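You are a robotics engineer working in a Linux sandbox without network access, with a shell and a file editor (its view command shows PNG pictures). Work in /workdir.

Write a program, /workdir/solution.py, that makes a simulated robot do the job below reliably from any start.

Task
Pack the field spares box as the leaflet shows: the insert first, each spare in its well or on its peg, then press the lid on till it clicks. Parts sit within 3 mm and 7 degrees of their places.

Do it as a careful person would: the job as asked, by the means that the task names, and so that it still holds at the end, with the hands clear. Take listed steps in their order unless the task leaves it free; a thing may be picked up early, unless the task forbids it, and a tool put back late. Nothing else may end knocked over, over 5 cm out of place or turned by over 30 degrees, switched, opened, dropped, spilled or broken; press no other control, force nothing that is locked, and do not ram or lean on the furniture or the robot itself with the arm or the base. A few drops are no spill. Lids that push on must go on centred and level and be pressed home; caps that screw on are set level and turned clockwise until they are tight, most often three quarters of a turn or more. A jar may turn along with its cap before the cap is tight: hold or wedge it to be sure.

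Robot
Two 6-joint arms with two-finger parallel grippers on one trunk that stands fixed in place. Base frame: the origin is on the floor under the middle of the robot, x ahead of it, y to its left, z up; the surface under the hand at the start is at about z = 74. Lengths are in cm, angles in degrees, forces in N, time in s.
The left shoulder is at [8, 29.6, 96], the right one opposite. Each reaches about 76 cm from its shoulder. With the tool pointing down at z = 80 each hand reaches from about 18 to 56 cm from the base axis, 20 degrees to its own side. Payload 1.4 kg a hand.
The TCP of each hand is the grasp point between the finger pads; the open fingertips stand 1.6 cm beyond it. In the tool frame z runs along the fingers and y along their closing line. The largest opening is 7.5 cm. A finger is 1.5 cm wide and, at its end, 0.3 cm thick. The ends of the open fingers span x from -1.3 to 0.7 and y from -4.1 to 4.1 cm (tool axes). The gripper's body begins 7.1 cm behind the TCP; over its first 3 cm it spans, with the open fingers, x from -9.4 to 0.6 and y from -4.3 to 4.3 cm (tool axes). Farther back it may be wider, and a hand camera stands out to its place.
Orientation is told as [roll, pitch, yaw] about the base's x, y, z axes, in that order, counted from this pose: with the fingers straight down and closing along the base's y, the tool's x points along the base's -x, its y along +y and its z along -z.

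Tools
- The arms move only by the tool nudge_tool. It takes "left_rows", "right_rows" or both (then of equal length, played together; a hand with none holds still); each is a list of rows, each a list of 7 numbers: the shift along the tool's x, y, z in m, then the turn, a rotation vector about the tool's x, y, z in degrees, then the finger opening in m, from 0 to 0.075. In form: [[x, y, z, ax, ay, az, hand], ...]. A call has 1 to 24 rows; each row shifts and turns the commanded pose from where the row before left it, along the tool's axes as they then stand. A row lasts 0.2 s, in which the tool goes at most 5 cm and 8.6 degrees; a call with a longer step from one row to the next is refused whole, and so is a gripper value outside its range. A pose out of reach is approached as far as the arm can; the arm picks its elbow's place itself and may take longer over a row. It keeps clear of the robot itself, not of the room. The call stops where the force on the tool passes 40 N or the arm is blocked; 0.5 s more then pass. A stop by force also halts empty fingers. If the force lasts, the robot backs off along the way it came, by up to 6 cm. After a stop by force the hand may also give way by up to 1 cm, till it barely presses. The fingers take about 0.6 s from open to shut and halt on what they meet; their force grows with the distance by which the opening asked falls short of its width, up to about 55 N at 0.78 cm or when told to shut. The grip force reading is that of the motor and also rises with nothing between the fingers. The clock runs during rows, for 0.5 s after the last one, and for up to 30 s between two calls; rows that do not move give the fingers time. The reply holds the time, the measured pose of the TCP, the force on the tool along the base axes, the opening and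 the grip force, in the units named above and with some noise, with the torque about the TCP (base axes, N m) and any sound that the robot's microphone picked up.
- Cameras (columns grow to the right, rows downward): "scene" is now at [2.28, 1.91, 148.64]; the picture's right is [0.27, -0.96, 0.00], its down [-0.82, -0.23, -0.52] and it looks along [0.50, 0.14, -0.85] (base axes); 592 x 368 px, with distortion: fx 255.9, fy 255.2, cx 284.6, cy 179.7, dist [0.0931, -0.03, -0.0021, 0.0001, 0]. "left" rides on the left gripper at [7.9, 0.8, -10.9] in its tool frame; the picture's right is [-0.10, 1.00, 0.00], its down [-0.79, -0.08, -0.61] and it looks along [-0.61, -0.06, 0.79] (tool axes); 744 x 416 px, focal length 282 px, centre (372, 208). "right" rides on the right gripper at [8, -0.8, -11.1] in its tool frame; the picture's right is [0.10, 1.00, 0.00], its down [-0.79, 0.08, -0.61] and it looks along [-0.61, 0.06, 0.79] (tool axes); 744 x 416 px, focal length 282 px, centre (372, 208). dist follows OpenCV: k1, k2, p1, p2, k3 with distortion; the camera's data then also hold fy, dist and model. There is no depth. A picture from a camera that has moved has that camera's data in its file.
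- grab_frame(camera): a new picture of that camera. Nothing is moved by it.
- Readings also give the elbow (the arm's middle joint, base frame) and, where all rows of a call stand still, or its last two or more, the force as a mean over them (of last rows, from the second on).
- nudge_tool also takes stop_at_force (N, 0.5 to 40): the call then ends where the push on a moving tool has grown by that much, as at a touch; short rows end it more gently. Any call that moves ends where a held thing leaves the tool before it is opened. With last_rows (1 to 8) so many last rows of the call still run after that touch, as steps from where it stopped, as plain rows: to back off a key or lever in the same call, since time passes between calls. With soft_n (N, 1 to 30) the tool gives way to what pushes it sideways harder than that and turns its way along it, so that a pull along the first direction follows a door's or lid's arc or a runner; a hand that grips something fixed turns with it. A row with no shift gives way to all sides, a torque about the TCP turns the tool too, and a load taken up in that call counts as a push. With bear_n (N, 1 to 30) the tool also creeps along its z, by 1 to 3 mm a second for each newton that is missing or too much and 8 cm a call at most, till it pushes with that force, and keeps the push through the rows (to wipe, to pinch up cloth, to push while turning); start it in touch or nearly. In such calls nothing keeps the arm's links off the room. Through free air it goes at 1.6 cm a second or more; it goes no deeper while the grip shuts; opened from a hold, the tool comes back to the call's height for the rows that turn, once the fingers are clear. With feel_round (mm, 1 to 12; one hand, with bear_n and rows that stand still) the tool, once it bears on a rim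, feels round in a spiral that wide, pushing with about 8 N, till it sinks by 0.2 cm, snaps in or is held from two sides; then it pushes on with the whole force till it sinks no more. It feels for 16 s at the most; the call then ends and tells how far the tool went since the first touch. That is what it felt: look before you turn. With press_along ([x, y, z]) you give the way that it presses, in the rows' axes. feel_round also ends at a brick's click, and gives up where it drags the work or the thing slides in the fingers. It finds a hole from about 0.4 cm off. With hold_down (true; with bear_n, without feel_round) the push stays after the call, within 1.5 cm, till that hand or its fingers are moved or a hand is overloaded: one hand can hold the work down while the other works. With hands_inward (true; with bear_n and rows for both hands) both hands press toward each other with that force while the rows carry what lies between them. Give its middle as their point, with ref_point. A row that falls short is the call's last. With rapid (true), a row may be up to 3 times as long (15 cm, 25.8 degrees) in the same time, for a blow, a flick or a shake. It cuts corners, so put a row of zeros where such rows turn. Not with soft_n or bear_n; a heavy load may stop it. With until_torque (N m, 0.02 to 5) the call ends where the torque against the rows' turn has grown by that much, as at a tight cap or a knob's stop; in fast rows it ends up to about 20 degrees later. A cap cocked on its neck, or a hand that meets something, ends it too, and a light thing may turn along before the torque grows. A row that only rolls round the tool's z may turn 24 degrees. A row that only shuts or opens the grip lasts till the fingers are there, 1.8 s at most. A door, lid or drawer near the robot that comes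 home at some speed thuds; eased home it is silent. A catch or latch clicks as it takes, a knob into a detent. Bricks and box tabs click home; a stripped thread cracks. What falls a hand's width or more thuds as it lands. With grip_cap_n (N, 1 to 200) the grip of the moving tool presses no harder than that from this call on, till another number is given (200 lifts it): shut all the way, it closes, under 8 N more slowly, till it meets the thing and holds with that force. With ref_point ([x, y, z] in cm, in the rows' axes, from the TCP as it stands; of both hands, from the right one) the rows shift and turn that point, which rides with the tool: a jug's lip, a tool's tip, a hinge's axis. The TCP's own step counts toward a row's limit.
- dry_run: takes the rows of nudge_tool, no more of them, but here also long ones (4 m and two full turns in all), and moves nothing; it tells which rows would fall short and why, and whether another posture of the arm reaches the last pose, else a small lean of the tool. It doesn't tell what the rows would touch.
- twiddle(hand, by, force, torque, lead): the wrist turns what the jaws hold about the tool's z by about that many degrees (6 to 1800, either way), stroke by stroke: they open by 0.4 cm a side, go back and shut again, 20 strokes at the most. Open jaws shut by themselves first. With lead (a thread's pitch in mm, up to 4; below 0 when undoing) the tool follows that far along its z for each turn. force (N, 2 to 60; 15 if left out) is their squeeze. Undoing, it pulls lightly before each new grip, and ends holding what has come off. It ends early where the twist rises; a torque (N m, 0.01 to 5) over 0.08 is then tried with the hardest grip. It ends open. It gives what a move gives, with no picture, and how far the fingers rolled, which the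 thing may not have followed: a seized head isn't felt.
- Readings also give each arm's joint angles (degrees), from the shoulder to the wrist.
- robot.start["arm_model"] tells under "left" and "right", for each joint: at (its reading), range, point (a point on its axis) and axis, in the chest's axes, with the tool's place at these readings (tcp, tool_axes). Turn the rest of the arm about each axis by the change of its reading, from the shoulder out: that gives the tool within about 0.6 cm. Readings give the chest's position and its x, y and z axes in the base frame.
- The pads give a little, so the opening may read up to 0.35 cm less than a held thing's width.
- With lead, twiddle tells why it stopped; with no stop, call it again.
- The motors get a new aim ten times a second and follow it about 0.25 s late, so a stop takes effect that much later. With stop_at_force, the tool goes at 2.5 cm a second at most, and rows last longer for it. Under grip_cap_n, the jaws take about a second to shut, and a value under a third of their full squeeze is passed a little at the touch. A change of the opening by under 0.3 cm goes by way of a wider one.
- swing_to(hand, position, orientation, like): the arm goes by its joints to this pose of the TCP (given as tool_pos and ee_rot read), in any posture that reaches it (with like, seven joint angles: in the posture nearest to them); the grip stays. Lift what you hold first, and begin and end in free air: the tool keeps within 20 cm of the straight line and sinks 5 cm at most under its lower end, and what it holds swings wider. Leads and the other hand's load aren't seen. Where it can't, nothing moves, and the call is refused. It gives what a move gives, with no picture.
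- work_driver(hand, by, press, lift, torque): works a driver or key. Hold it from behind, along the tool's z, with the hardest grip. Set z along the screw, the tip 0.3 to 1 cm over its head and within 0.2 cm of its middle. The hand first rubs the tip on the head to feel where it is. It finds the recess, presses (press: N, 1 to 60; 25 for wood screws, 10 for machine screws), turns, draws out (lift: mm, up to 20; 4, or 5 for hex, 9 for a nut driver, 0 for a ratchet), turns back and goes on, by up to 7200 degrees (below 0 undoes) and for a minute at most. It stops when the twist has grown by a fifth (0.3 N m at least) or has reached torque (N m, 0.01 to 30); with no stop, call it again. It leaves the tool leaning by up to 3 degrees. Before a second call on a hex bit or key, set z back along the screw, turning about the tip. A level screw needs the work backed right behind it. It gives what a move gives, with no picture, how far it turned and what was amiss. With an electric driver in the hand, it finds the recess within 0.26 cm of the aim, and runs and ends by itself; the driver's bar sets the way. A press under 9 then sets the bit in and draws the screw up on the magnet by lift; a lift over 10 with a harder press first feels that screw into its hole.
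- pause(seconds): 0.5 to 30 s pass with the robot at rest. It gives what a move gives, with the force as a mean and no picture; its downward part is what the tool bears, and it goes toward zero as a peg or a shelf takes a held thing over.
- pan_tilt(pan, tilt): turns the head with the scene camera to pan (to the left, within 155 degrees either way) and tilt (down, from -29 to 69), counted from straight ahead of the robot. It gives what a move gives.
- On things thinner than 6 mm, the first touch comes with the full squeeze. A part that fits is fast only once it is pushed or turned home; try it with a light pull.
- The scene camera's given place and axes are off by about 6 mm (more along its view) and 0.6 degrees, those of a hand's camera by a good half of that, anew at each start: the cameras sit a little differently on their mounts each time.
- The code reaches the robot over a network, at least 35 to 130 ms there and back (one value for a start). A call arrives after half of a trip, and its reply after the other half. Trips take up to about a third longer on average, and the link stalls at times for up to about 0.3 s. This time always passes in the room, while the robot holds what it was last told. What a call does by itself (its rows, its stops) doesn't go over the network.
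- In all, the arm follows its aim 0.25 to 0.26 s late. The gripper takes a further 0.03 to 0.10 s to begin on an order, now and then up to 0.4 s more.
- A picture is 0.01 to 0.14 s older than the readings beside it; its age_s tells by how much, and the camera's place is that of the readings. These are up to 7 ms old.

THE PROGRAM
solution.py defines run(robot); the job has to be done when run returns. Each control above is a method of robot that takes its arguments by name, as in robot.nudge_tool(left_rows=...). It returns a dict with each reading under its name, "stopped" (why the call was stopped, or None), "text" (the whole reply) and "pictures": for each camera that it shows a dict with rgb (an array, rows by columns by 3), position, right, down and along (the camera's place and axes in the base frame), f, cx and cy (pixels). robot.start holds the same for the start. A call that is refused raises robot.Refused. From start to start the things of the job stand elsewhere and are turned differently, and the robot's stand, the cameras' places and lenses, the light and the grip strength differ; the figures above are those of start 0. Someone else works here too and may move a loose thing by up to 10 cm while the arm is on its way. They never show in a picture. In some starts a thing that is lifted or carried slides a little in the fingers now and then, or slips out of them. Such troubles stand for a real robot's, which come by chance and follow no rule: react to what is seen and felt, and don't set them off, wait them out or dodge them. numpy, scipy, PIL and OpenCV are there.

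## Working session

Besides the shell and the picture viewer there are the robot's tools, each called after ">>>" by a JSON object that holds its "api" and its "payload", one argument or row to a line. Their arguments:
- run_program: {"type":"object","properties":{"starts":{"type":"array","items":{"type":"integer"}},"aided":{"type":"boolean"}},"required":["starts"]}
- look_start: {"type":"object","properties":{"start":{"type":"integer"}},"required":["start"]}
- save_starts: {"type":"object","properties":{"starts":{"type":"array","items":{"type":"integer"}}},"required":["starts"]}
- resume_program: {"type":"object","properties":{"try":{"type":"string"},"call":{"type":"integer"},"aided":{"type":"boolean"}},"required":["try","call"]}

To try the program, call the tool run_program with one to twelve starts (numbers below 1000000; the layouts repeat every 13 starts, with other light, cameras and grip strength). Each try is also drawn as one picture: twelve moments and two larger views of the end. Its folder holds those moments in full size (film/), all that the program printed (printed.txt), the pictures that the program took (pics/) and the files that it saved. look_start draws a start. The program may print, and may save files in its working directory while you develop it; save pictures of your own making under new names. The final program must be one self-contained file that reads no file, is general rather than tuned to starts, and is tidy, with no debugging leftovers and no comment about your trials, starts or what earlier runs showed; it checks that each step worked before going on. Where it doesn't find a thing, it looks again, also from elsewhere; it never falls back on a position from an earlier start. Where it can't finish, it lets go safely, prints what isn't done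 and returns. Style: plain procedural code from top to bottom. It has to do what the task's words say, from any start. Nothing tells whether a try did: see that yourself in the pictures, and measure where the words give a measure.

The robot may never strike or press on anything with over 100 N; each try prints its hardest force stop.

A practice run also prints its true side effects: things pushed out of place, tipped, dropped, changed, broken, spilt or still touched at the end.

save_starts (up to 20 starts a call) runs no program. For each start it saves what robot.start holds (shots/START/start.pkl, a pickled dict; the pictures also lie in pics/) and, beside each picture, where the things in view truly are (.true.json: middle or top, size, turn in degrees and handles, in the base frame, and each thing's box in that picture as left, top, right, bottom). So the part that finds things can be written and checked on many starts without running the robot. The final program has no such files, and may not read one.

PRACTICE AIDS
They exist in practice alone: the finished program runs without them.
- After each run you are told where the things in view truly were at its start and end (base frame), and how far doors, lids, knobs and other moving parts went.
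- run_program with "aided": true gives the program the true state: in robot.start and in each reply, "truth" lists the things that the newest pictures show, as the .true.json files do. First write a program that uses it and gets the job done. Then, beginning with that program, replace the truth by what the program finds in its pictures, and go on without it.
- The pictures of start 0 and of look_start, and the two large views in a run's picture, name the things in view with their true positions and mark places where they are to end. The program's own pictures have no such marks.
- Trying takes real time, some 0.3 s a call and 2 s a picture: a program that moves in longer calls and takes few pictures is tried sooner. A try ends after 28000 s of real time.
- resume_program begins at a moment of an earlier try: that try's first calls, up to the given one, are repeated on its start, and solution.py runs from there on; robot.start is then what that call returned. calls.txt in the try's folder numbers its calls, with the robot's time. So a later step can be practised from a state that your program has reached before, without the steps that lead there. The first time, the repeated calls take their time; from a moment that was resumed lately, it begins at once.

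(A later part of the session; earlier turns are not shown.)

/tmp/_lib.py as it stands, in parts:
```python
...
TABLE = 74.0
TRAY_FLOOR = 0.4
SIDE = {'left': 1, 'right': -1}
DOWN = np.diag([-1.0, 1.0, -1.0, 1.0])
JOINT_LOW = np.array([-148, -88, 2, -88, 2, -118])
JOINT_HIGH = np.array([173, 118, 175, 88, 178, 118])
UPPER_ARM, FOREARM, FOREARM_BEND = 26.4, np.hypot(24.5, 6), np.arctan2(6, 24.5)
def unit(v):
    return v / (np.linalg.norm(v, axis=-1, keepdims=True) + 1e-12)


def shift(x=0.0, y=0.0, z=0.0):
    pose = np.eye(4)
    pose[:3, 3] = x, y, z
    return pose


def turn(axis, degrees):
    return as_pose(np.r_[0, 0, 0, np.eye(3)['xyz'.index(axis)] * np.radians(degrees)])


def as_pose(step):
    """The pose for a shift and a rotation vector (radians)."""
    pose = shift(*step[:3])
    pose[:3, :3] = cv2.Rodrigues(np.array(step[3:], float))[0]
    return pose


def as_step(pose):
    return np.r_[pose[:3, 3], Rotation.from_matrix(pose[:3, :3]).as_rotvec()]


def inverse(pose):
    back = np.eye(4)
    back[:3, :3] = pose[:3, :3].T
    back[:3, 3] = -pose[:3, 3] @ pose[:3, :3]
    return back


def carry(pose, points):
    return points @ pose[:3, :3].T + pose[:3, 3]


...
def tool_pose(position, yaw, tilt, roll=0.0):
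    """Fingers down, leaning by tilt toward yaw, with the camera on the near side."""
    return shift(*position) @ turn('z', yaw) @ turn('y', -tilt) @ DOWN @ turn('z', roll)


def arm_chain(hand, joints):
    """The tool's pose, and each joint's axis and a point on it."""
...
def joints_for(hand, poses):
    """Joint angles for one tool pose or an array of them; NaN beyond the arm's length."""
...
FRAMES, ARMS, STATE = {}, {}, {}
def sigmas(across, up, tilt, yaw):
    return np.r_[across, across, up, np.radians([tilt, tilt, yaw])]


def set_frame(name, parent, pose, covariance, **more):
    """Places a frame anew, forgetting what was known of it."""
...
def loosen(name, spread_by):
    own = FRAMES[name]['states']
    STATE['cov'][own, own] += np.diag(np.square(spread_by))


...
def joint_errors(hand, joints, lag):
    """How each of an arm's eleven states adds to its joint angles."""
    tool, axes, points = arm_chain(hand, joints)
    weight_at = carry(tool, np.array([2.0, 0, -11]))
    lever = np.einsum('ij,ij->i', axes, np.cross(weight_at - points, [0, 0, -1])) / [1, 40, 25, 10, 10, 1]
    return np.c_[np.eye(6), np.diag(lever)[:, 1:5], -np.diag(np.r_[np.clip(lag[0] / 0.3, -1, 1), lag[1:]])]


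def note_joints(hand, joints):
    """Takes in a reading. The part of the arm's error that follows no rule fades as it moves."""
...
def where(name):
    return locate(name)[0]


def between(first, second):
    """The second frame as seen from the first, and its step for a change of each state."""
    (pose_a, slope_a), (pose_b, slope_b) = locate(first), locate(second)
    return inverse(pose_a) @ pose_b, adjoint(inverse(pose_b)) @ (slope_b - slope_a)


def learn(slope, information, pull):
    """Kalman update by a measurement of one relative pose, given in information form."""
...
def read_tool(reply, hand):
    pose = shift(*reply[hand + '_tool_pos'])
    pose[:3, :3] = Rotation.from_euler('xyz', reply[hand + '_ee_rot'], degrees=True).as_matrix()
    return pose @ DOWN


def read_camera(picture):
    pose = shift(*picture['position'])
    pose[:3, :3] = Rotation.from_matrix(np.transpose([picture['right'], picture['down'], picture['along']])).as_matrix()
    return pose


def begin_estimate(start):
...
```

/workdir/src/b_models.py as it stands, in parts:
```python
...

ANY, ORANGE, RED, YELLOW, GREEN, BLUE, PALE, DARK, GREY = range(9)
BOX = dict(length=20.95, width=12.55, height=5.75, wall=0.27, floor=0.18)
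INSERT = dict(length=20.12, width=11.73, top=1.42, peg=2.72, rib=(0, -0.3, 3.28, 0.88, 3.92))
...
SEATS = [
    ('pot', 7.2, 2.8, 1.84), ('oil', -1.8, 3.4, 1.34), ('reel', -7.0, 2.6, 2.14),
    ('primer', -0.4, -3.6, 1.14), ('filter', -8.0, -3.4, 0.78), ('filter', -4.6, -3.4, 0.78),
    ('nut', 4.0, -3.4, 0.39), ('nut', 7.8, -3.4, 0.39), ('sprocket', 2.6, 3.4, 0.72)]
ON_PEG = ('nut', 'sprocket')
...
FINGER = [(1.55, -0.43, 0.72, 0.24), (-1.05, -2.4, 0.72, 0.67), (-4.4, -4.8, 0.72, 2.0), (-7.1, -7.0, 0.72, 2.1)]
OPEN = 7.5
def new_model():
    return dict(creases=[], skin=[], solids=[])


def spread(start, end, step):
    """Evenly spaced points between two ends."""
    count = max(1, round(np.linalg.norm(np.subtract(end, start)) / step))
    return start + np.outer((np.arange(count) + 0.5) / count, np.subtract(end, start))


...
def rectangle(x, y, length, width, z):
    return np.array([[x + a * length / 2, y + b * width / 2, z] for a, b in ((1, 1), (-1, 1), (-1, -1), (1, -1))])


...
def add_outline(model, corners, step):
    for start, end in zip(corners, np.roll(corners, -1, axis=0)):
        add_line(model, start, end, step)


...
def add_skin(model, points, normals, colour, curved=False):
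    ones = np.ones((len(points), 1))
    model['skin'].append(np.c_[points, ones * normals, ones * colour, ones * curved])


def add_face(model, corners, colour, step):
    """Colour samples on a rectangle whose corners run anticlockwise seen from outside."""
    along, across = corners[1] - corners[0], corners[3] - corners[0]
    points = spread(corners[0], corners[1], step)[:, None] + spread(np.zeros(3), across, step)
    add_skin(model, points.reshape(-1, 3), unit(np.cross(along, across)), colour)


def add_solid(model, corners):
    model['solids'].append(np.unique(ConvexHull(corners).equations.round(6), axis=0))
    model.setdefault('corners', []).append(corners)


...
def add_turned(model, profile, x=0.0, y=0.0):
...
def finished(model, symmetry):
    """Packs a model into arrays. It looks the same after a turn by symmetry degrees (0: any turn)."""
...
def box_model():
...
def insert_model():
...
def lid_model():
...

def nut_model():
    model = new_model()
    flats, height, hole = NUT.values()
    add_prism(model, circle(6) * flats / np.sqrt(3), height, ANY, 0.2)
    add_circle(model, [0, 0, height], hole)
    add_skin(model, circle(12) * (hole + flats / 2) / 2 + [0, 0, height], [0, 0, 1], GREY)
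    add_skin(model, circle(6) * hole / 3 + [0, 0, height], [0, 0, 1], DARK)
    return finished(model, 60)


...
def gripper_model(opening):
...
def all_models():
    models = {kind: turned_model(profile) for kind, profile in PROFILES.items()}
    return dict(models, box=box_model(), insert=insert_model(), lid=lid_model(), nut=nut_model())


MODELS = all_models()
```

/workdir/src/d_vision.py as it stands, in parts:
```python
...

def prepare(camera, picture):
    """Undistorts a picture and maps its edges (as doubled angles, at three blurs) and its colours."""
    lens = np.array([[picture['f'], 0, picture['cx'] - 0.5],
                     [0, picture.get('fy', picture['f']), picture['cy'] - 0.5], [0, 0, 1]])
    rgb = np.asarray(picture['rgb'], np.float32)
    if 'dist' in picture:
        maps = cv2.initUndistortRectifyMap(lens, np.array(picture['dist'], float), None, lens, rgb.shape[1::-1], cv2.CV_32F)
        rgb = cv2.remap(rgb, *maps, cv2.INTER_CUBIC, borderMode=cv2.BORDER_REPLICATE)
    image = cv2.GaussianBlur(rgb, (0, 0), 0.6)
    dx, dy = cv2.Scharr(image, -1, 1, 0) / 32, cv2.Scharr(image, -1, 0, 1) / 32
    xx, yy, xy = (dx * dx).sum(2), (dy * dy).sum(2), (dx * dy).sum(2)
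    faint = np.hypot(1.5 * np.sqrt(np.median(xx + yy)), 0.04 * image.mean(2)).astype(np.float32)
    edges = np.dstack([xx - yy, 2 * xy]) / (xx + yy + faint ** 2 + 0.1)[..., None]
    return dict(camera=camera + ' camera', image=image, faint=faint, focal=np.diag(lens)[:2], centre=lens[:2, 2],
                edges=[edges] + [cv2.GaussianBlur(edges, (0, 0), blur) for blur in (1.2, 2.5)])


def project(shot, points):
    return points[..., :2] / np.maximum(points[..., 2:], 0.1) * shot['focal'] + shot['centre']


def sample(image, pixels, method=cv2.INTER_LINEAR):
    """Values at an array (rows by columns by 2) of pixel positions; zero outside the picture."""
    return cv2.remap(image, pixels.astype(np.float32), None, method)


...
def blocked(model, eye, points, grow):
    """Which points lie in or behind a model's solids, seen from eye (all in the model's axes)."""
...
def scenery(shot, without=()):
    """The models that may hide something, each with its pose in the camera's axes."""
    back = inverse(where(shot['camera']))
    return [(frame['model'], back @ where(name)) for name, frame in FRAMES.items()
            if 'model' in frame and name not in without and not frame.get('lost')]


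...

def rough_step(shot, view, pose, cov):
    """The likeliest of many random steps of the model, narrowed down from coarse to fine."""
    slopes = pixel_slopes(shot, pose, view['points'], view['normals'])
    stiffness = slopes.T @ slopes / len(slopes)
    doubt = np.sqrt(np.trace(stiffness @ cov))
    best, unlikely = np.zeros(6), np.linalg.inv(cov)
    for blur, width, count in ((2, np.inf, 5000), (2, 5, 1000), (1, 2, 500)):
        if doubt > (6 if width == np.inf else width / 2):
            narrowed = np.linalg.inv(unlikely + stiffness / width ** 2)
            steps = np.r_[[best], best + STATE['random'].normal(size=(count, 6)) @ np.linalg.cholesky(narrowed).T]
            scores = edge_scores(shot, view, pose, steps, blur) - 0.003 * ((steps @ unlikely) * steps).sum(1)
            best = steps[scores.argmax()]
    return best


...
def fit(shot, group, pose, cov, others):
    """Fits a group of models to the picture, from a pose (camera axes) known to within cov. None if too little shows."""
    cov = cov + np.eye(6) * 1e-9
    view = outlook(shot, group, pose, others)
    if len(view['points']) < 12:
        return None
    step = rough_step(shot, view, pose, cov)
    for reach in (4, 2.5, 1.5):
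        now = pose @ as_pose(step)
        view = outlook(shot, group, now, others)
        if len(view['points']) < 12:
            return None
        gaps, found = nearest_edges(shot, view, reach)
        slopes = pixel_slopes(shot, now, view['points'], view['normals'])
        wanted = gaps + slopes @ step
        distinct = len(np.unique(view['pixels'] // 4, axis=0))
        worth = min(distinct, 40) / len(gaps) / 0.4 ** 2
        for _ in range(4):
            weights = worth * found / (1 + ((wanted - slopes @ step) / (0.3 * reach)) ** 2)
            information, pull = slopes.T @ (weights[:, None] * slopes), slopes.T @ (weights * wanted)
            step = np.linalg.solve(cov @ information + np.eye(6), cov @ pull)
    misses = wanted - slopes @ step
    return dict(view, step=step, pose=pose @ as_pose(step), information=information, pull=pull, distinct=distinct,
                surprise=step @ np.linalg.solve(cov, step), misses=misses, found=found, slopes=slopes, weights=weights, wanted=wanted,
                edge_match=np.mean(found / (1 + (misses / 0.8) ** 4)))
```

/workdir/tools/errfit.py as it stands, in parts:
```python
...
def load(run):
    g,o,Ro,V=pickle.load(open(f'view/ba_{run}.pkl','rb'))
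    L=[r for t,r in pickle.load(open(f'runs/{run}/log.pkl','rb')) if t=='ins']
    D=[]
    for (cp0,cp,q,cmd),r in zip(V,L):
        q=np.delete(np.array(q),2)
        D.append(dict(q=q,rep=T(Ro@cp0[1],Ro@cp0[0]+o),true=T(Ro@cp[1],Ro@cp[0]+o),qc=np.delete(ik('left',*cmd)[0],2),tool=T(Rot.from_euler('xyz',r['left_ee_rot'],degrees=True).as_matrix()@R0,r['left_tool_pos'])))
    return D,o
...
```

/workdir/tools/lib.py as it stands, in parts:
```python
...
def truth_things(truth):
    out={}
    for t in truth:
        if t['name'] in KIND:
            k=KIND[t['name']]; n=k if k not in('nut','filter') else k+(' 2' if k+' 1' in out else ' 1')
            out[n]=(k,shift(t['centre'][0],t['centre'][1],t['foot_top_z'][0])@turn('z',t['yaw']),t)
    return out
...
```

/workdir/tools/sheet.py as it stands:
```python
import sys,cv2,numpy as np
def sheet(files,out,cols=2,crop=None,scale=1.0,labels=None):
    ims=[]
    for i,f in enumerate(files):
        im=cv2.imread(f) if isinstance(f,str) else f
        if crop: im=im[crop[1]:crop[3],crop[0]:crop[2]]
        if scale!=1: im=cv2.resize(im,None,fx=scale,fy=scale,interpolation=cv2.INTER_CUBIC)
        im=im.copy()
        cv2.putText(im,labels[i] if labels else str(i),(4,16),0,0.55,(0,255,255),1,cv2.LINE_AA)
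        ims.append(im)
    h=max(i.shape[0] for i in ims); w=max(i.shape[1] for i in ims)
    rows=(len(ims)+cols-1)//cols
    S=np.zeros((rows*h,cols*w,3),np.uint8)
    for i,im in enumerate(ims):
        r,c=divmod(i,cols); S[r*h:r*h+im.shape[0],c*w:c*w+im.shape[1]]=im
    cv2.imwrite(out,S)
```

View /workdir/view/a.png

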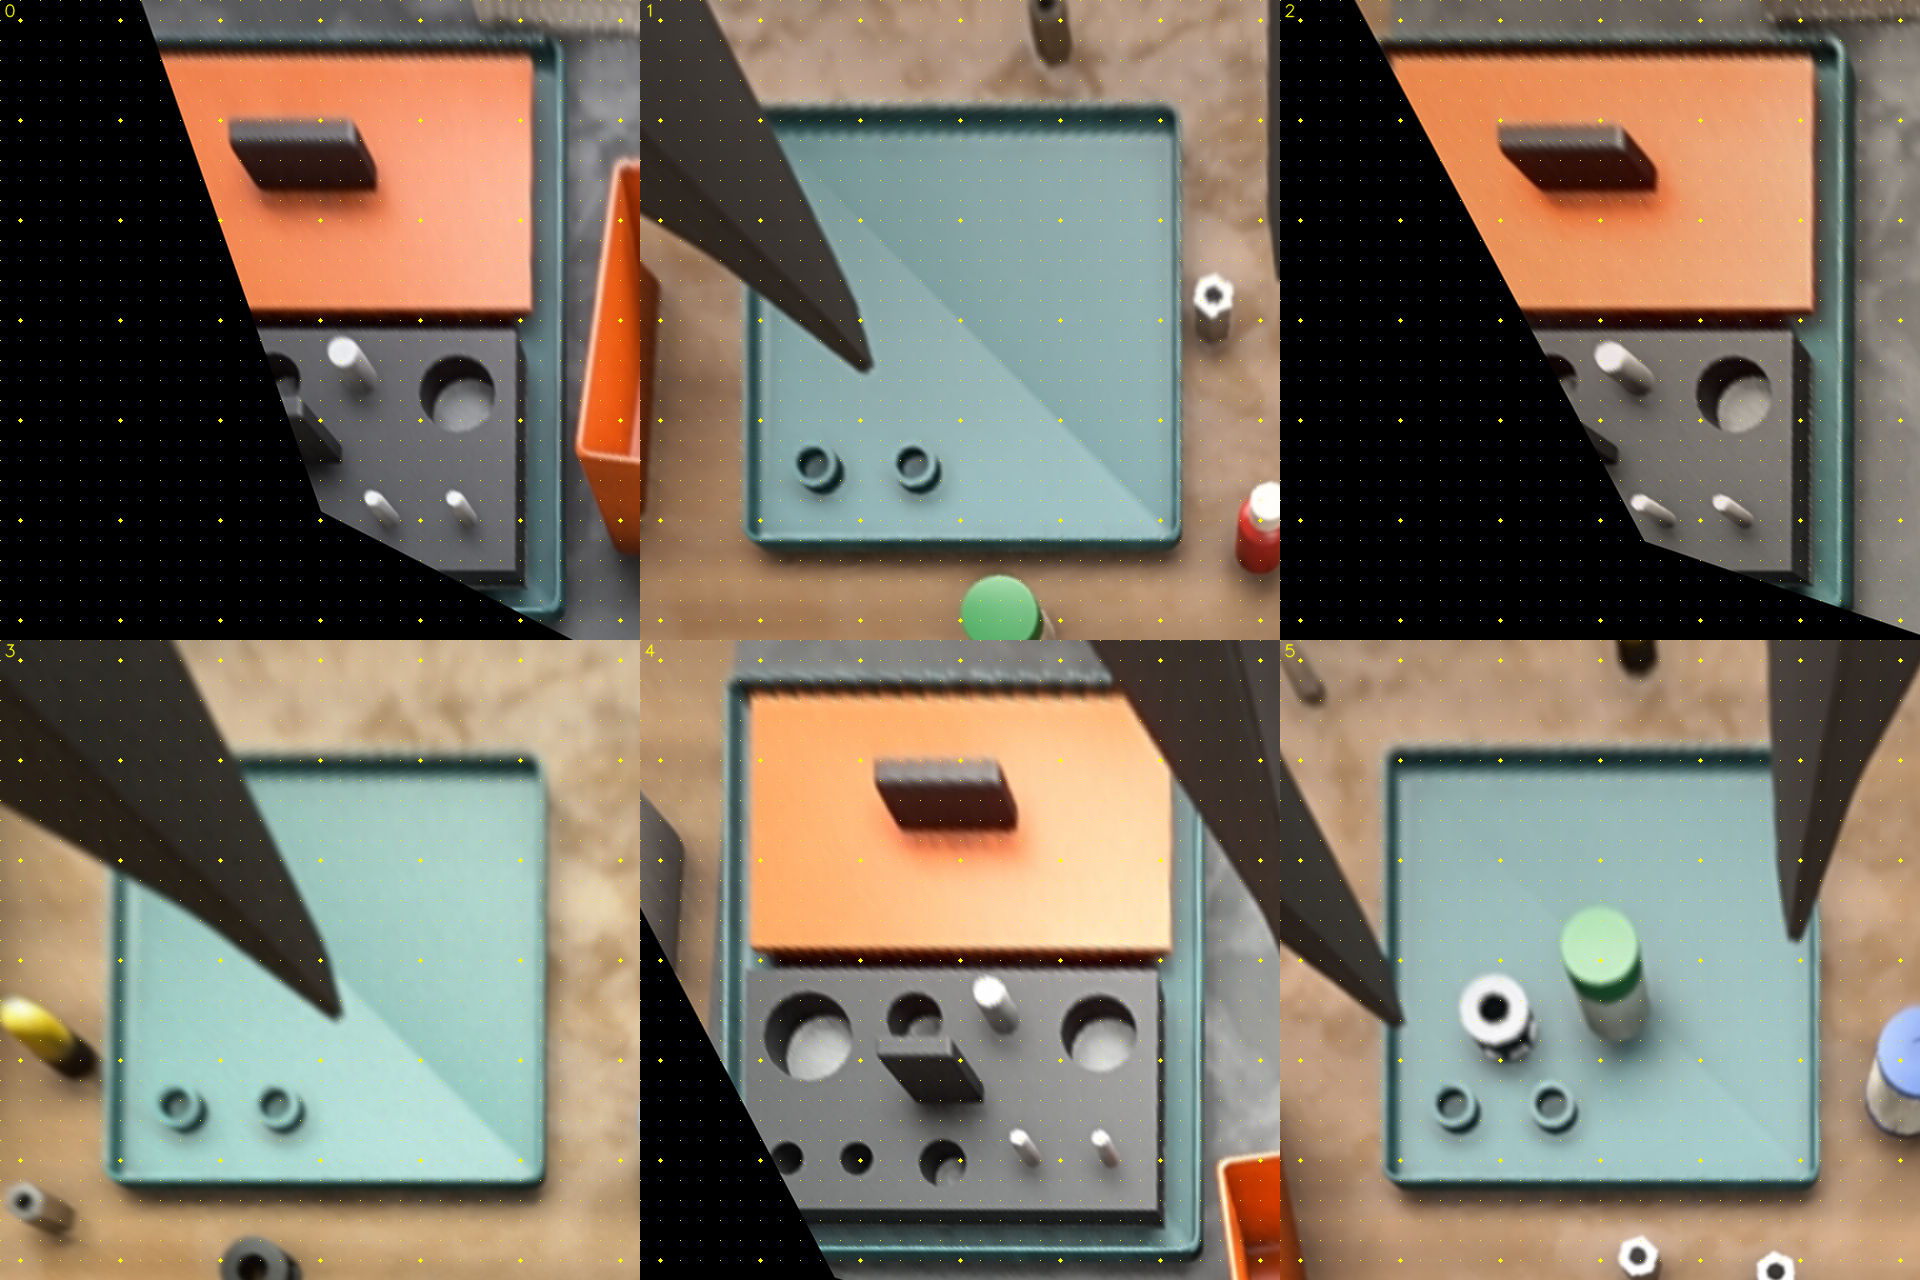

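```bash
cd /workdir; python3 - <<'E'
s=open('src/b_models.py').read()
s=s.replace("ANY, ORANGE, RED, YELLOW, GREEN, BLUE, PALE, DARK, GREY = range(9)\n",'''ANY, ORANGE, RED, YELLOW, GREEN, BLUE, TEAL, PALE, DARK, GREY = range(10)
# Hue, half its range, then the ranges of saturation and brightness, for each colour from ORANGE on.
COLOURS = [(17, 11, 0.5, 1, 0.35, 1), (3, 10, 0.55, 1, 0.2, 1), (49, 9, 0.5, 1, 0.45, 1), (118, 30, 0.15, 1, 0.2, 1),
           (222, 20, 0.2, 1, 0.25, 1), (178, 28, 0.15, 1, 0.15, 1), (0, 180, 0, 0.42, 0.35, 1),
           (0, 180, 0, 1, 0, 0.24), (0, 180, 0, 0.27, 0, 1)]
''')
s=s.replace('''def nut_model():''','''def tray_model(length, width, rings=()):
    model = new_model()
    outer = rectangle(0, 0, length, width, 0)
    inner = rectangle(0, 0, length - 1, width - 1, TRAY_FLOOR)
    outer_top, inner_top = outer + [0, 0, 1.2], inner + [0, 0, 1.2 - TRAY_FLOOR]
    for outline in (outer, outer_top - [0, 0, 0.1], inner):
        add_outline(model, outline, 0.7)
    for k in range(4):
        add_solid(model, np.array([c[j] for c in (outer, outer_top, inner_top, inner) for j in (k - 1, k)]))
        add_skin(model, spread(inner_top[k - 1], inner_top[k], 1.5) * [1.02, 1.02, 1], [0, 0, 1], TEAL)
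    add_solid(model, np.r_[inner, inner - [0, 0, TRAY_FLOOR]])
    for x, y in rings:
        add_turned(model, [(1.1, TRAY_FLOOR, ANY), (1.1, 1.2, ANY), (0, 1.2, ANY)], x, y)
    if rings:
        add_face(model, inner, TEAL, 3)
    return finished(model, 360 if rings else 180)


def nut_model():''')
s=s.replace('''    return dict(models, box=box_model(), insert=insert_model(), lid=lid_model(), nut=nut_model())''','''    models.update(box=box_model(), insert=insert_model(), lid=lid_model(), nut=nut_model())
    models['lid tray'] = tray_model(23.7, 28.7)
    models['picking tray'] = tray_model(21.7, 21.7, [(-7.25, -7.25), (-2.35, -7.25)])
    return models''')
open('src/b_models.py','w').write(s)
s=open('src/d_vision.py').read()
s=s.replace('''def prepare(camera, picture):''','''def colour_maps(image):
    """For each colour, how well every pixel has it (0 to 1). Glare may hide green and blue."""
    hue, saturation, value = cv2.split(cv2.cvtColor(np.clip(image / 255, 0, 1), cv2.COLOR_RGB2HSV))
    maps = [np.zeros_like(hue)]
    for middle, half, dullest, richest, darkest, brightest in COLOURS:
        outside = [(np.abs((hue - middle + 180) % 360 - 180) - half) / (0.6 * half),
                   (dullest - saturation) / (0.3 * dullest + 0.05), (saturation - richest) / 0.15,
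                   (darkest - value) / 0.15, (value - brightest) / 0.2]
        maps.append(np.clip(1 - np.max(outside, axis=0), 0, 1))
    glare = 0.6 * ((value > 0.75) & (saturation < 0.2))
    for colour in (GREEN, BLUE):
        maps[colour] = np.maximum(maps[colour], glare).astype(np.float32)
    return maps


def prepare(camera, picture):''')
s=s.replace("edges=[edges] + [cv2.GaussianBlur(edges, (0, 0), blur) for blur in (1.2, 2.5)])","edges=[edges] + [cv2.GaussianBlur(edges, (0, 0), blur) for blur in (1.2, 2.5)],\n                colours=colour_maps(image))")
s=s.replace('''def rough_step(''','''def colour_scores(shot, view, pose, shifts):
    """How well the picture has the model's colours after each of these shifts."""
    total, weight = np.zeros(len(shifts)), 1e-9
    for colour in set(view['colours']):
        spots = view['spots'][view['colours'] == colour]
        pixels = project(shot, carry(pose, spots[::len(spots) // 16 + 1] + shifts[:, None]))
        worth = min(len(spots), 6) * (2 if colour < PALE else 1)
        total += worth * sample(shot['colours'][colour], pixels).mean(1)
        weight += worth
    return total / weight


def rough_step(''')
s=s.replace('''    misses = wanted - slopes @ step
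    return dict(view, step=step, pose=pose @ as_pose(step),''','''    misses = wanted - slopes @ step
    return dict(view, step=step, pose=pose @ as_pose(step), colour_match=colour_scores(shot, view, now, np.zeros((1, 3)))[0],''')
open('src/d_vision.py','w').write(s)
E
cat > src/e_seeing.py <<'E'
# ---------------------------------------------------------------- keeping track of things

NUDGE = sigmas(0.5, 0.02, 0.1, 4)
SLIDE = sigmas(0.3, 0.3, 6, 6)


def things():
    """The things whose places are known, the large ones first."""
    names = [name for name, frame in FRAMES.items() if 'kind' in frame and not frame['lost']]
    return sorted(names, key=lambda name: (name.endswith('tray'), -FRAMES[name]['model']['radius']))


def root_of(name):
    """The outermost thing that this one sits in."""
    parent = FRAMES[name]['parent']
    return name if parent is None or parent in ARMS else root_of(parent)


def fit_frames(shot, names, extra=np.zeros(6)):
    """Fits these frames' models as one rigid group, from where they are believed to be."""
    pose, slope = between(shot['camera'], names[0])
    own = slope[:, FRAMES[root_of(names[0])]['states']] * extra
    group = [(FRAMES[name]['model'], between(names[0], name)[0]) for name in names]
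    result = fit(shot, group, pose, slope @ STATE['cov'] @ slope.T + own @ own.T, scenery(shot, names))
    return result and dict(result, slope=slope)


def convincing(result, kind):
    least = 0.3 if kind == 'nut' else 0.42
    return (result['edge_match'] > least and result['surprise'] < 30
            and (result['colour_match'] > 0.35 or len(result['spots']) < 6))


def follow(shot, name):
    """Finds a thing again close to its place and learns from it: 'seen', 'hidden' or 'missing'."""
    kind, root = FRAMES[name]['kind'], root_of(name)
    tries = [np.zeros(6)] + ([SLIDE if FRAMES[name]['parent'] else NUDGE] if root == name else [])
    for extra in tries:
        result = fit_frames(shot, [name], extra)
        shot['fits'][name] = result
        if result is None or result['share'] < (0.15 if result['distinct'] > 60 else 0.4):
            return 'missing' if extra.any() else 'hidden'
        if convincing(result, kind) and not (extra.any() and result['edge_match'] < 0.5):
            loosen(root, extra)
            trust = 0.02 if kind.endswith('tray') else 1
            learn(result['slope'], trust * result['information'], trust * result['pull'])
            return 'seen'
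    return 'missing'


def find_fingers(shot, hand):
    """Learns from the empty fingers how the camera sits on the hand."""
    result = shot['fits'][hand] = fit_frames(shot, [hand])
    if result and result['edge_match'] > 0.5 and result['surprise'] < 40:
        learn(result['slope'], result['information'] / 4, result['pull'] / 4)


def find_bearings(shot):
    """While a camera's aim is still vague, sets it roughly by all that it shows."""
    names = [name for name in things() if FRAMES[root_of(name)]['parent'] is None]
    if names:
        slope = between(shot['camera'], names[0])[1][3:]
        if np.trace(slope @ STATE['cov'] @ slope.T) > np.radians(1.5) ** 2:
            result = fit_frames(shot, names)
            if not result or result['edge_match'] < 0.35 or result['distinct'] < 100:
                return False
            learn(result['slope'], result['information'] / 50, result['pull'] / 50)
    return True


def digest(camera, picture):
    """Updates the estimate by a picture; the shot that comes back tells what was seen in it."""
    shot = dict(prepare(camera, picture), fits={}, status={})
    if camera in ARMS:
        note_joints(camera, joints_for(camera, read_camera(picture) @ inverse(ARMS[camera]['mount'])))
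        if not held_by(camera):
            find_fingers(shot, camera)
    elif shot['camera'] not in FRAMES:
        set_frame(shot['camera'], None, read_camera(picture), sigmas(0.4, 0.9, 0.5, 0.5))
    if find_bearings(shot):
        for name in things():
            shot['status'][name] = follow(shot, name)
    shot['pose'] = where(shot['camera'])
    return shot


def held_by(hand):
    return [name for name in things() if FRAMES[name]['parent'] == hand]


def look(robot, camera):
    return digest(camera, robot.grab_frame(camera=camera)['pictures'][camera])


E
cat > src/g_motion.py <<'E'
# ---------------------------------------------------------------- moving the soft arms
# A joint sticks until its command leads it by some degrees, so every command
# leads by what that joint last needed in that direction.

LEAD = np.array([[-0.55, -1.8, -1.3, -1.5, -1.15, -1.0], [0.55, 1.5, 0.8, 1.6, 1.15, 1.0]])
SMALLEST_MOVE = np.array([0.02, 0.04, 0.04, 0.4, 0.3, 0.3])
TRAVEL_HEIGHT = TABLE + BOX['height'] + 2.2


def link_angles(hand):
    """The joint readings corrected for the play and give of the gears."""
    arm = ARMS[hand]
    return arm['joints'] + arm['effect'][:, 10:] @ arm['errors'][10:]


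def angles_for(hand, poses):
    """The link angles at which the tool truly has these poses."""
    arm = ARMS[hand]
    angles = joints_for(hand, inverse(FRAMES[hand + ' foot']['pose']) @ poses @ inverse(FRAMES[hand]['pose']))
    typical = np.where(np.isfinite(angles), angles, arm['joints']).reshape(-1, 6)[0]
    return angles - joint_errors(hand, typical, np.zeros(6)) @ arm['errors']


def pose_at(hand, angles):
    """The tool's true pose at these link angles."""
    true = angles + joint_errors(hand, angles, np.zeros(6)) @ ARMS[hand]['errors']
    return FRAMES[hand + ' foot']['pose'] @ arm_chain(hand, true)[0] @ FRAMES[hand]['pose']


def room_to_limits(angles):
    """Degrees left to the nearest joint limit or to a straight elbow; negative when out of reach."""
    room = np.minimum(angles - JOINT_LOW, JOINT_HIGH - angles)
    room[..., 2] = np.minimum(room[..., 2], angles[..., 2] - np.degrees(FOREARM_BEND) - 3)
    return np.nan_to_num(room.min(), nan=-99)


def take_reply(reply):
    for hand, arm in ARMS.items():
        note_joints(hand, joints_for(hand, read_tool(reply, hand)))
        arm['width'] = reply[hand + '_grip_width']
        FRAMES[hand]['model'] = gripper_model(arm['width'])
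    STATE['reply'] = reply
    STATE['clicks'] += reply['text'].lower().count('click')


def restate_command(robot, hand):
    """After a call that ended by itself, commands the arm to stay where it is."""
    arm = ARMS[hand]
    arm['command'] = np.clip(arm['joints'], JOINT_LOW + 0.5, JOINT_HIGH - 0.5)
    pose = arm_chain(hand, arm['command'])[0]
    take_reply(robot.swing_to(hand=hand, position=pose[:3, 3].tolist(),
                              orientation=Rotation.from_matrix((pose @ DOWN)[:3, :3]).as_euler('xyz', True).tolist()))


def send(robot, hand, commands, **options):
    """Plays joint commands, one to a row. False if the robot ended the call early."""
    arm = ARMS[hand]
    low = np.maximum(JOINT_LOW + 0.5, [-np.inf, -np.inf, np.degrees(FOREARM_BEND) + 4, -np.inf, -np.inf, -np.inf])
    rows, last = [], arm_chain(hand, arm['command'])[0]
    for command in np.clip(commands, low, JOINT_HIGH - 0.5):
        pose = arm_chain(hand, command)[0]
        step = as_step(inverse(last) @ pose)
        pieces = int(max(np.linalg.norm(step[:3]) / 4.9, np.degrees(np.linalg.norm(step[3:])) / 8.5)) + 1
        for k in range(pieces):
            moved = as_pose(step * k / pieces)[:3, :3].T @ step[:3] / pieces
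            rows.append([*(moved / 100).tolist(), *np.degrees(step[3:] / pieces).tolist(), arm['opening'] / 100])
        last, arm['command'] = pose, command
    for first in range(0, len(rows), 24):
        reply = robot.nudge_tool(**{hand + '_rows': rows[first:first + 24]}, **options)
        take_reply(reply)
        if reply['stopped'] or 'out of reach' in reply['text'] or 'bear_n' in options:
            restate_command(robot, hand)
            return not reply['stopped']
    return True


def drive(robot, hand, path, free=True):
    """Leads the links along a path of angles; in free air it learns how far each joint trails."""
    arm, start = ARMS[hand], link_angles(hand)
    path = np.array(path)
    steps = np.diff(np.r_[[start], path], axis=0)
    moving = np.abs(path - start).max(0) > SMALLEST_MOVE
    upward = np.where(moving, 0.5 + 0.5 * np.clip(steps / (0.3 * np.abs(steps).mean(0) + 1e-9), -1, 1), 0.5)
    leads = arm['lead'][0] + upward * (arm['lead'][1] - arm['lead'][0])
    commands = np.where(moving, path, start) + leads
    if len(path) > 1:
        commands = np.r_[[start + leads[0]], commands]
    done = send(robot, hand, commands)
    if done and free:
        now = link_angles(hand)
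        for j in np.nonzero(moving & (np.abs(upward[-1] - 0.5) > 0.49))[0]:
            way = int(upward[-1, j] > 0.5)
            short = np.clip(path[-1, j] - now[j], -0.6, 0.6)
            arm['lead'][way, j] = np.clip(arm['lead'][way, j] + 0.8 * short, *(LEAD[way, j] + np.array([-1.2, 1.2])))
    return done


def grip(robot, hand, opening, force=200):
    arm = ARMS[hand]
    arm['opening'] = float(np.clip(opening, 0, OPEN))
    return send(robot, hand, [arm['command']] * 2, grip_cap_n=force)


def line_to(hand, goal, step):
    """Link angles along the straight way from the tool's pose to the goal."""
    start = where(hand)
    way = as_step(inverse(start) @ goal)
    count = int(max(np.linalg.norm(way[:3]), np.degrees(np.linalg.norm(way[3:])) / 2.5) / step) + 1
    path = angles_for(hand, np.array([start @ as_pose(way * (k + 1) / count) for k in range(count)]))
    path += np.linspace(1, 0, count + 1)[1:, None] * (link_angles(hand) - angles_for(hand, start))
    return path[np.isfinite(path).all(1)]


def glide(robot, hand, goal, step=1.0, free=True):
    path = line_to(hand, goal, step)
    return len(path) > 0 and drive(robot, hand, path, free)


def angles_to_shift(hand, point, move):
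    """Link angles that shift a point of the tool by move while the wrist joints stay put."""
    angles = link_angles(hand)
    goal = carry(pose_at(hand, angles), point) + move
    for _ in range(3):
        here = carry(pose_at(hand, angles), point)
        _, axes, points = arm_chain(hand, angles)
        slope = np.radians(np.cross(axes[:3], here - points[:3]).T)
        angles[:3] += np.linalg.solve(slope.T @ slope + 1e-4 * np.eye(3), slope.T @ (goal - here))
    return angles


def settle(robot, hand, point, goal, across, up, tries=8):
    """Brings a point of the tool to the goal by small corrections; tells whether it got there."""
    for attempt in range(tries + 1):
        miss = goal - carry(where(hand), point)
        if np.hypot(*miss[:2]) < across and abs(miss[2]) < up:
            return True
        if attempt == tries or not drive(robot, hand, [angles_to_shift(hand, point, miss)]):
            return False


def lowest_point(hand, pose):
    heights = [carry(pose, hand_points(hand, OPEN)[:, :3])[:, 2].min() - 0.5]
    for name in held_by(hand):
        heights.append(carry(pose @ FRAMES[name]['pose'], FRAMES[name]['model']['creases'][:, :3])[:, 2].min())
    return min(heights)


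def travel(robot, hand, goal):
    """Goes by the joints to a pose above the things, keeping the hand and its load above them."""
    start, end = link_angles(hand), angles_for(hand, goal)
    if not np.isfinite(end).all():
        return False
    speed = np.array([4, 5, 6, 7, 7, 7]) * (0.8 if held_by(hand) else 1)
    count = int((np.abs(end - start) / speed).max() * 1.3) + 2
    share = np.linspace(0, 1, count + 1)[1:]
    share = (share + (1 - np.cos(np.pi * share)) / 2) / 2
    path = start + share[:, None] * (end - start)
    for k in range(count - 1):
        pose = pose_at(hand, path[k])
        raised = angles_for(hand, shift(z=max(0, TRAVEL_HEIGHT - lowest_point(hand, pose))) @ pose)
        if room_to_limits(raised) > 1:
            path[k] = raised
    return drive(robot, hand, path)


def parking_pose(hand):
    return tool_pose((22, 48 * SIDE[hand], 96), 25 * SIDE[hand], 5)


def park(robot, hand):
    if np.linalg.norm(where(hand)[:3, 3] - parking_pose(hand)[:3, 3]) > 5:
        travel(robot, hand, parking_pose(hand))


def begin_motion(robot):
    STATE['clicks'] = 0
    for arm in ARMS.values():
        arm.update(lead=LEAD.copy(), opening=OPEN)
    take_reply(robot.start)
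    for hand in ARMS:
        restate_command(robot, hand)


E
cat > src/h_plan.py <<'E'
# ---------------------------------------------------------------- choosing grips

PAD = np.array([0.1, 0.0, 1.3])
TILTS = (-8, 0, 8, 16, 24, 30, 36, 42, 47, 51, 55)
# Height of the fingertips above a thing's foot, then the width for each yaw of the grip.
GRIPS = {'pot': (1.45, {0: 3.6}), 'oil': (1.45, {0: 2.55}), 'reel': (1.45, {0: 4.2}), 'primer': (1.35, {0: 2.0}),
         'filter': (1.45, {0: 1.5}), 'nut': (0.45, {0: 1.63}), 'sprocket': (0.4, {0: 3.3}),
         'insert': (2.0, {0: 0.9, 90: 3.3}), 'lid': (1.2, {0: 1.05, 90: 5.75})}


def hand_points(hand, opening):
    """Spheres (centre and radius, tool axes) that outline the fingers, the gripper and its camera."""
    depths = np.r_[np.arange(1.55, -3, -0.35), np.arange(-3.3, -7.2, -0.75)]
    _, back, front, thick = (np.interp(-depths, -np.array(FINGER)[:, 0], column) for column in np.array(FINGER).T)
    points = [[x, side * (opening / 2 + y), z, 0]
              for z, x0, x1, y1 in zip(depths, back, front, thick) for side in (1, -1)
              for x, y in [(x0, 0), (x1, 0)] + [(x, y1) for x in np.linspace(x0, x1, int((x1 - x0) / 0.8) + 2)]]
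    points += [[x, y, z, 0.5] for x in np.linspace(-8.9, 0.3, 7) for y in np.linspace(-5, 5, 6) for z in (-7.4, -10)]
    camera = FRAMES[hand + ' camera']['pose'][:3, 3]
    return np.array(points + [[*camera, 1.4], [*(camera + [-3, 0, -2]), 1.4], [-4.4, 0, -15, 5]])


def planes_near(centre, placed):
    """The solids (planes in the room's axes) of these placed models within a hand's span of a point."""
    solids = []
    for model, pose in placed:
        normals = model['planes'][..., :3] @ pose[:3, :3].T
        planes = np.tile([0.0, 0.0, 0.0, -99.0], (len(normals), 16, 1))
        planes[:, :normals.shape[1]] = np.dstack([normals, model['planes'][..., 3] - normals @ pose[:3, 3]])
        solids.append(planes[(planes @ np.r_[centre, 1]).max(1) < 18])
    return np.vstack(solids + [np.tile([0.0, 0.0, 1.0, -TABLE], (1, 16, 1))]).astype(np.float32)


def clearance(spheres, poses, solids):
    """The least distance between the spheres, at any of these poses, and the solids."""
    centres = np.vstack([carry(pose, spheres[:, :3]) for pose in poses])
    radii = np.tile(spheres[:, 3], len(poses))
    low = centres[:, 2] - radii < TRAVEL_HEIGHT + 1
    points = np.c_[centres[low], np.ones(low.sum())].astype(np.float32)
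    distances = np.tensordot(solids, points, (2, 1)).max(1).min(0, initial=9)
    return (distances - radii[low]).min(initial=9)


def unsurveyed(spheres, pose, limits):
    """How far the hand reaches low over the part of the table behind and beside the job's things."""
    centres = carry(pose, spheres[:, :3])
    beyond = (centres[:, :2] + spheres[:, 3:] - limits)[centres[:, 2] - spheres[:, 3] < TABLE + 13]
    return beyond.max(initial=0)


def grip_on(kind, yaw, tilt):
    """The tool's pose in a thing's axes."""
    lowest = (np.array([[0.72, 1.55], [-0.43, 1.55]]) - PAD[::2]) @ [np.sin(np.radians(tilt)), np.cos(np.radians(tilt))]
    y = INSERT['rib'][1] if kind == 'insert' else 0
    return tool_pose((0, y, GRIPS[kind][0] + lowest.max()), yaw, tilt) @ shift(*-PAD)


def above(hand, pose, height):
    """The pose raised by this height, and the higher it is the more drawn in toward the shoulder."""
    outward = unit(pose[:2, 3] - [6, 30 * SIDE[hand]])
    return shift(*-outward * max(0, height - 6) * 0.6, height) @ pose


def approach_cost(hand, tool, openings, solids, own, limits):
    """The cost of coming down to this tool pose; infinite if out of reach or blocked."""
    angles = angles_for(hand, np.array([above(hand, tool, height) for height in (0, 6, 9)]))
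    room = room_to_limits(angles)
    if room < 2.5:
        return np.inf
    spheres = hand_points(hand, openings[0])
    gap = clearance(spheres, [above(hand, tool, height) for height in (0, 1.2, 3)], solids)
    if gap < 0.2 or clearance(spheres, [tool], own) < 0.15:
        return np.inf
    gap = min(gap, clearance(hand_points(hand, openings[1]), [tool], solids))
    if gap < 0.2:
        return np.inf
    return (3 * max(0, 1 - gap / 0.9) ** 2 * 3 + 2 * max(0, 1 - room / 14) ** 2 + (angles[0, 5] / 110) ** 2
            + unsurveyed(spheres, tool, limits))


def approaches(hand, name, pose, style, tilt, spare, world):
    """The cheapest way to have the hand on a thing that stands at this pose: cost and tool pose."""
    kind = FRAMES[name]['kind']
    width, step = GRIPS[kind][1][style], min(MODELS[kind]['symmetry'] or 15, 180)
    own = planes_near(pose[:3, 3], [(MODELS[kind], pose)])[:-1]
    best = np.inf, None
    for yaw in range(style, style + 360, step):
        tool = pose @ grip_on(kind, yaw, tilt)
        cost = approach_cost(hand, tool, (min(OPEN, width + spare), width), world[0], own, world[1])
        if cost < best[0]:
            best = cost, tool
    return best


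def surroundings(name, centre):
    """The solids round a point, without the named thing, and the far limits of the surveyed table."""
    placed = [(FRAMES[other]['model'], where(other)) for other in things()]
    corners = np.vstack([carry(pose, model['creases'][:, :3]) for model, pose in placed])
    others = [entry for other, entry in zip(things(), placed) if other != name]
    return planes_near(centre, others), np.maximum(corners.max(0)[:2], centre[:2]) + [4, 1.5]


def plan_move(name, source, target, fine, hands=tuple(SIDE)):
    """The best hand and grip to carry a thing from one pose to another, or None. Fine work wants an upright tool."""
    kind, best = FRAMES[name]['kind'], None
    here, there = surroundings(name, source[:3, 3]), surroundings(name, target[:3, 3])
    for tilt in sorted(TILTS, key=abs):
        leaning = (max(tilt, -2 * tilt) / (16 if fine else 45)) ** 2
        for hand in hands:
            for style, width in GRIPS[kind][1].items():
                if best and leaning > best['cost']:
                    continue
                for spare in (2.2, 1.0):
                    cost, pick = approaches(hand, name, source, style, tilt, spare, here)
                    if pick is not None:
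                        break
                if pick is not None:
                    more, place = approaches(hand, name, target, style, tilt, 0.7, there)
                    cost += more + leaning + (spare < 2)
                    if place is not None and (best is None or cost < best['cost']):
                        best = dict(cost=cost, hand=hand, tilt=tilt, width=width, opening=min(OPEN, width + spare),
                                    pick=inverse(source) @ pick, place=inverse(target) @ place)
    return best


def seat_pose(index):
    """Where a spare's foot belongs, in the insert's axes."""
    kind, x, y, _ = SEATS[index]
    return shift(x, y, INSERT['top'] if kind in ON_PEG else 0.35)


E
cat > /tmp/a.py <<'E'
exec(open('/workdir/tools/lib.py').read())
LAY=pickle.load(open('tools/layouts.pkl','rb'))
def setup(s):
    d=pickle.load(open(f'shots/{s}/start.pkl','rb')); begin_estimate(d)
    for h in SIDE: ARMS[h]['errors'][:]=0
    TH=truth_things(LAY[s])
    for n,(k,T,t) in TH.items(): set_frame(n,None,T,sigmas(.04,.02,.1,.4),model=MODELS[k],kind=k,lost=False)
    for t in d['truth']+LAY[s]:
        if t['name'].endswith('tray'): set_frame(t['name'],None,shift(*t['centre'][:2],74)@turn('z',t['yaw']),np.zeros(6),model=MODELS[t['name']],kind=t['name'],lost=False)
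for s in map(int,sys.argv[1:]):
    setup(s); t0=time.time(); txt=''
    def show(n,p): return f" {n[:3]}:"+(f"{p['hand'][0]}{p['tilt']}/{p['cost']:.1f}" if p else 'NONE')
    tgt=where('box')@shift(z=BOX['floor']); p=plan_move('insert',where('insert'),tgt,True); txt+=show('insert',p); FRAMES['insert']['pose']=tgt
    used=set()
    for i,(k,*_) in enumerate(SEATS):
        n=[n for n in things() if FRAMES[n]['kind']==k and n not in used][0]; used.add(n); tgt=where('insert')@seat_pose(i)
        p=plan_move(n,where(n),tgt,True); txt+=show(n,p)
        if not p or p['cost']>5:
            st=shift(27,0,74); a=plan_move(n,where(n),st,False); b=plan_move(n,st,tgt,True); txt+='('+show('',a)+show('',b)+')'
        FRAMES[n]['pose']=tgt
    p=plan_move('lid',where('lid'),where('box')@shift(z=5.2),True); txt+=show('lid',p)
    print(s,f'{time.time()-t0:.0f}s',txt,flush=True)
E
export OMP_NUM_THREADS=1 OPENBLAS_NUM_THREADS=1; python3 /tmp/a.py 0 1 2 3 4 5 6 > /tmp/o1 2>&1 & python3 /tmp/a.py 7 8 9 10 11 12 >/tmp/o2 2>&1; wait; cat /tmp/o1 /tmp/o2
```

```text
Traceback (most recent call last):
  File "/tmp/a.py", line 11, in <module>
    setup(s); t0=time.time(); txt=''
    ~~~~~^^^
  File "/tmp/a.py", line 8, in setup
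    for t in d['truth']+LAY[s]:
             ~^^^^^^^^^
KeyError: 'truth'
Traceback (most recent call last):
  File "/tmp/a.py", line 11, in <module>
    setup(s); t0=time.time(); txt=''
    ~~~~~^^^
  File "/tmp/a.py", line 8, in setup
    for t in d['truth']+LAY[s]:
             ~^^^^^^^^^
KeyError: 'truth'
```

```bash
cd /workdir; ls src shots/0 shots/0/pics; python3 -c "
import json,glob
f=glob.glob('shots/0/pics/*scene*.true.json')[0]; d=json.load(open(f)); print(type(d), str(d)[:600])"
```

```text
shots/0:
pics
start.pkl

shots/0/pics:
000_left.json
000_left.png
000_left.true.json
000_right.json
000_right.png
000_right.true.json
000_scene.json
000_scene.png
000_scene.true.json

src:
a_geometry.py
b_models.py
c_filter.py
d_vision.py
e_seeing.py
g_motion.py
h_plan.py
<class 'dict'> {'time_s': 0.0, 'things': [{'name': 'field spares box', 'centre': [53.0, 17.5, 76.9], 'size': [21.0, 12.6, 5.8], 'yaw': 85.0, 'tilt': 0, 'foot_top_z': [74.0, 79.8], 'box': [248, 131, 315, 184]}, {'name': 'moulded insert', 'centre': [50.7, 45.7, 76.4], 'size': [20.1, 11.7, 4.0], 'yaw': -88.0, 'tilt': 0, 'foot_top_z': [74.4, 78.4], 'box': [166, 127, 229, 166]}, {'name': 'starter cord reel', 'centre': [67.6, 21.1, 75.5], 'size': [4.2, 4.2, 3.1], 'yaw': 146.0, 'tilt': 0, 'foot_top_z': [74.0, 77.1], 'box': [275, 119, 287, 133]}, {'name': 'fuel filter', 'centre': [38.3, 19.8, 75.8], 'size': [1.5, 1.
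```

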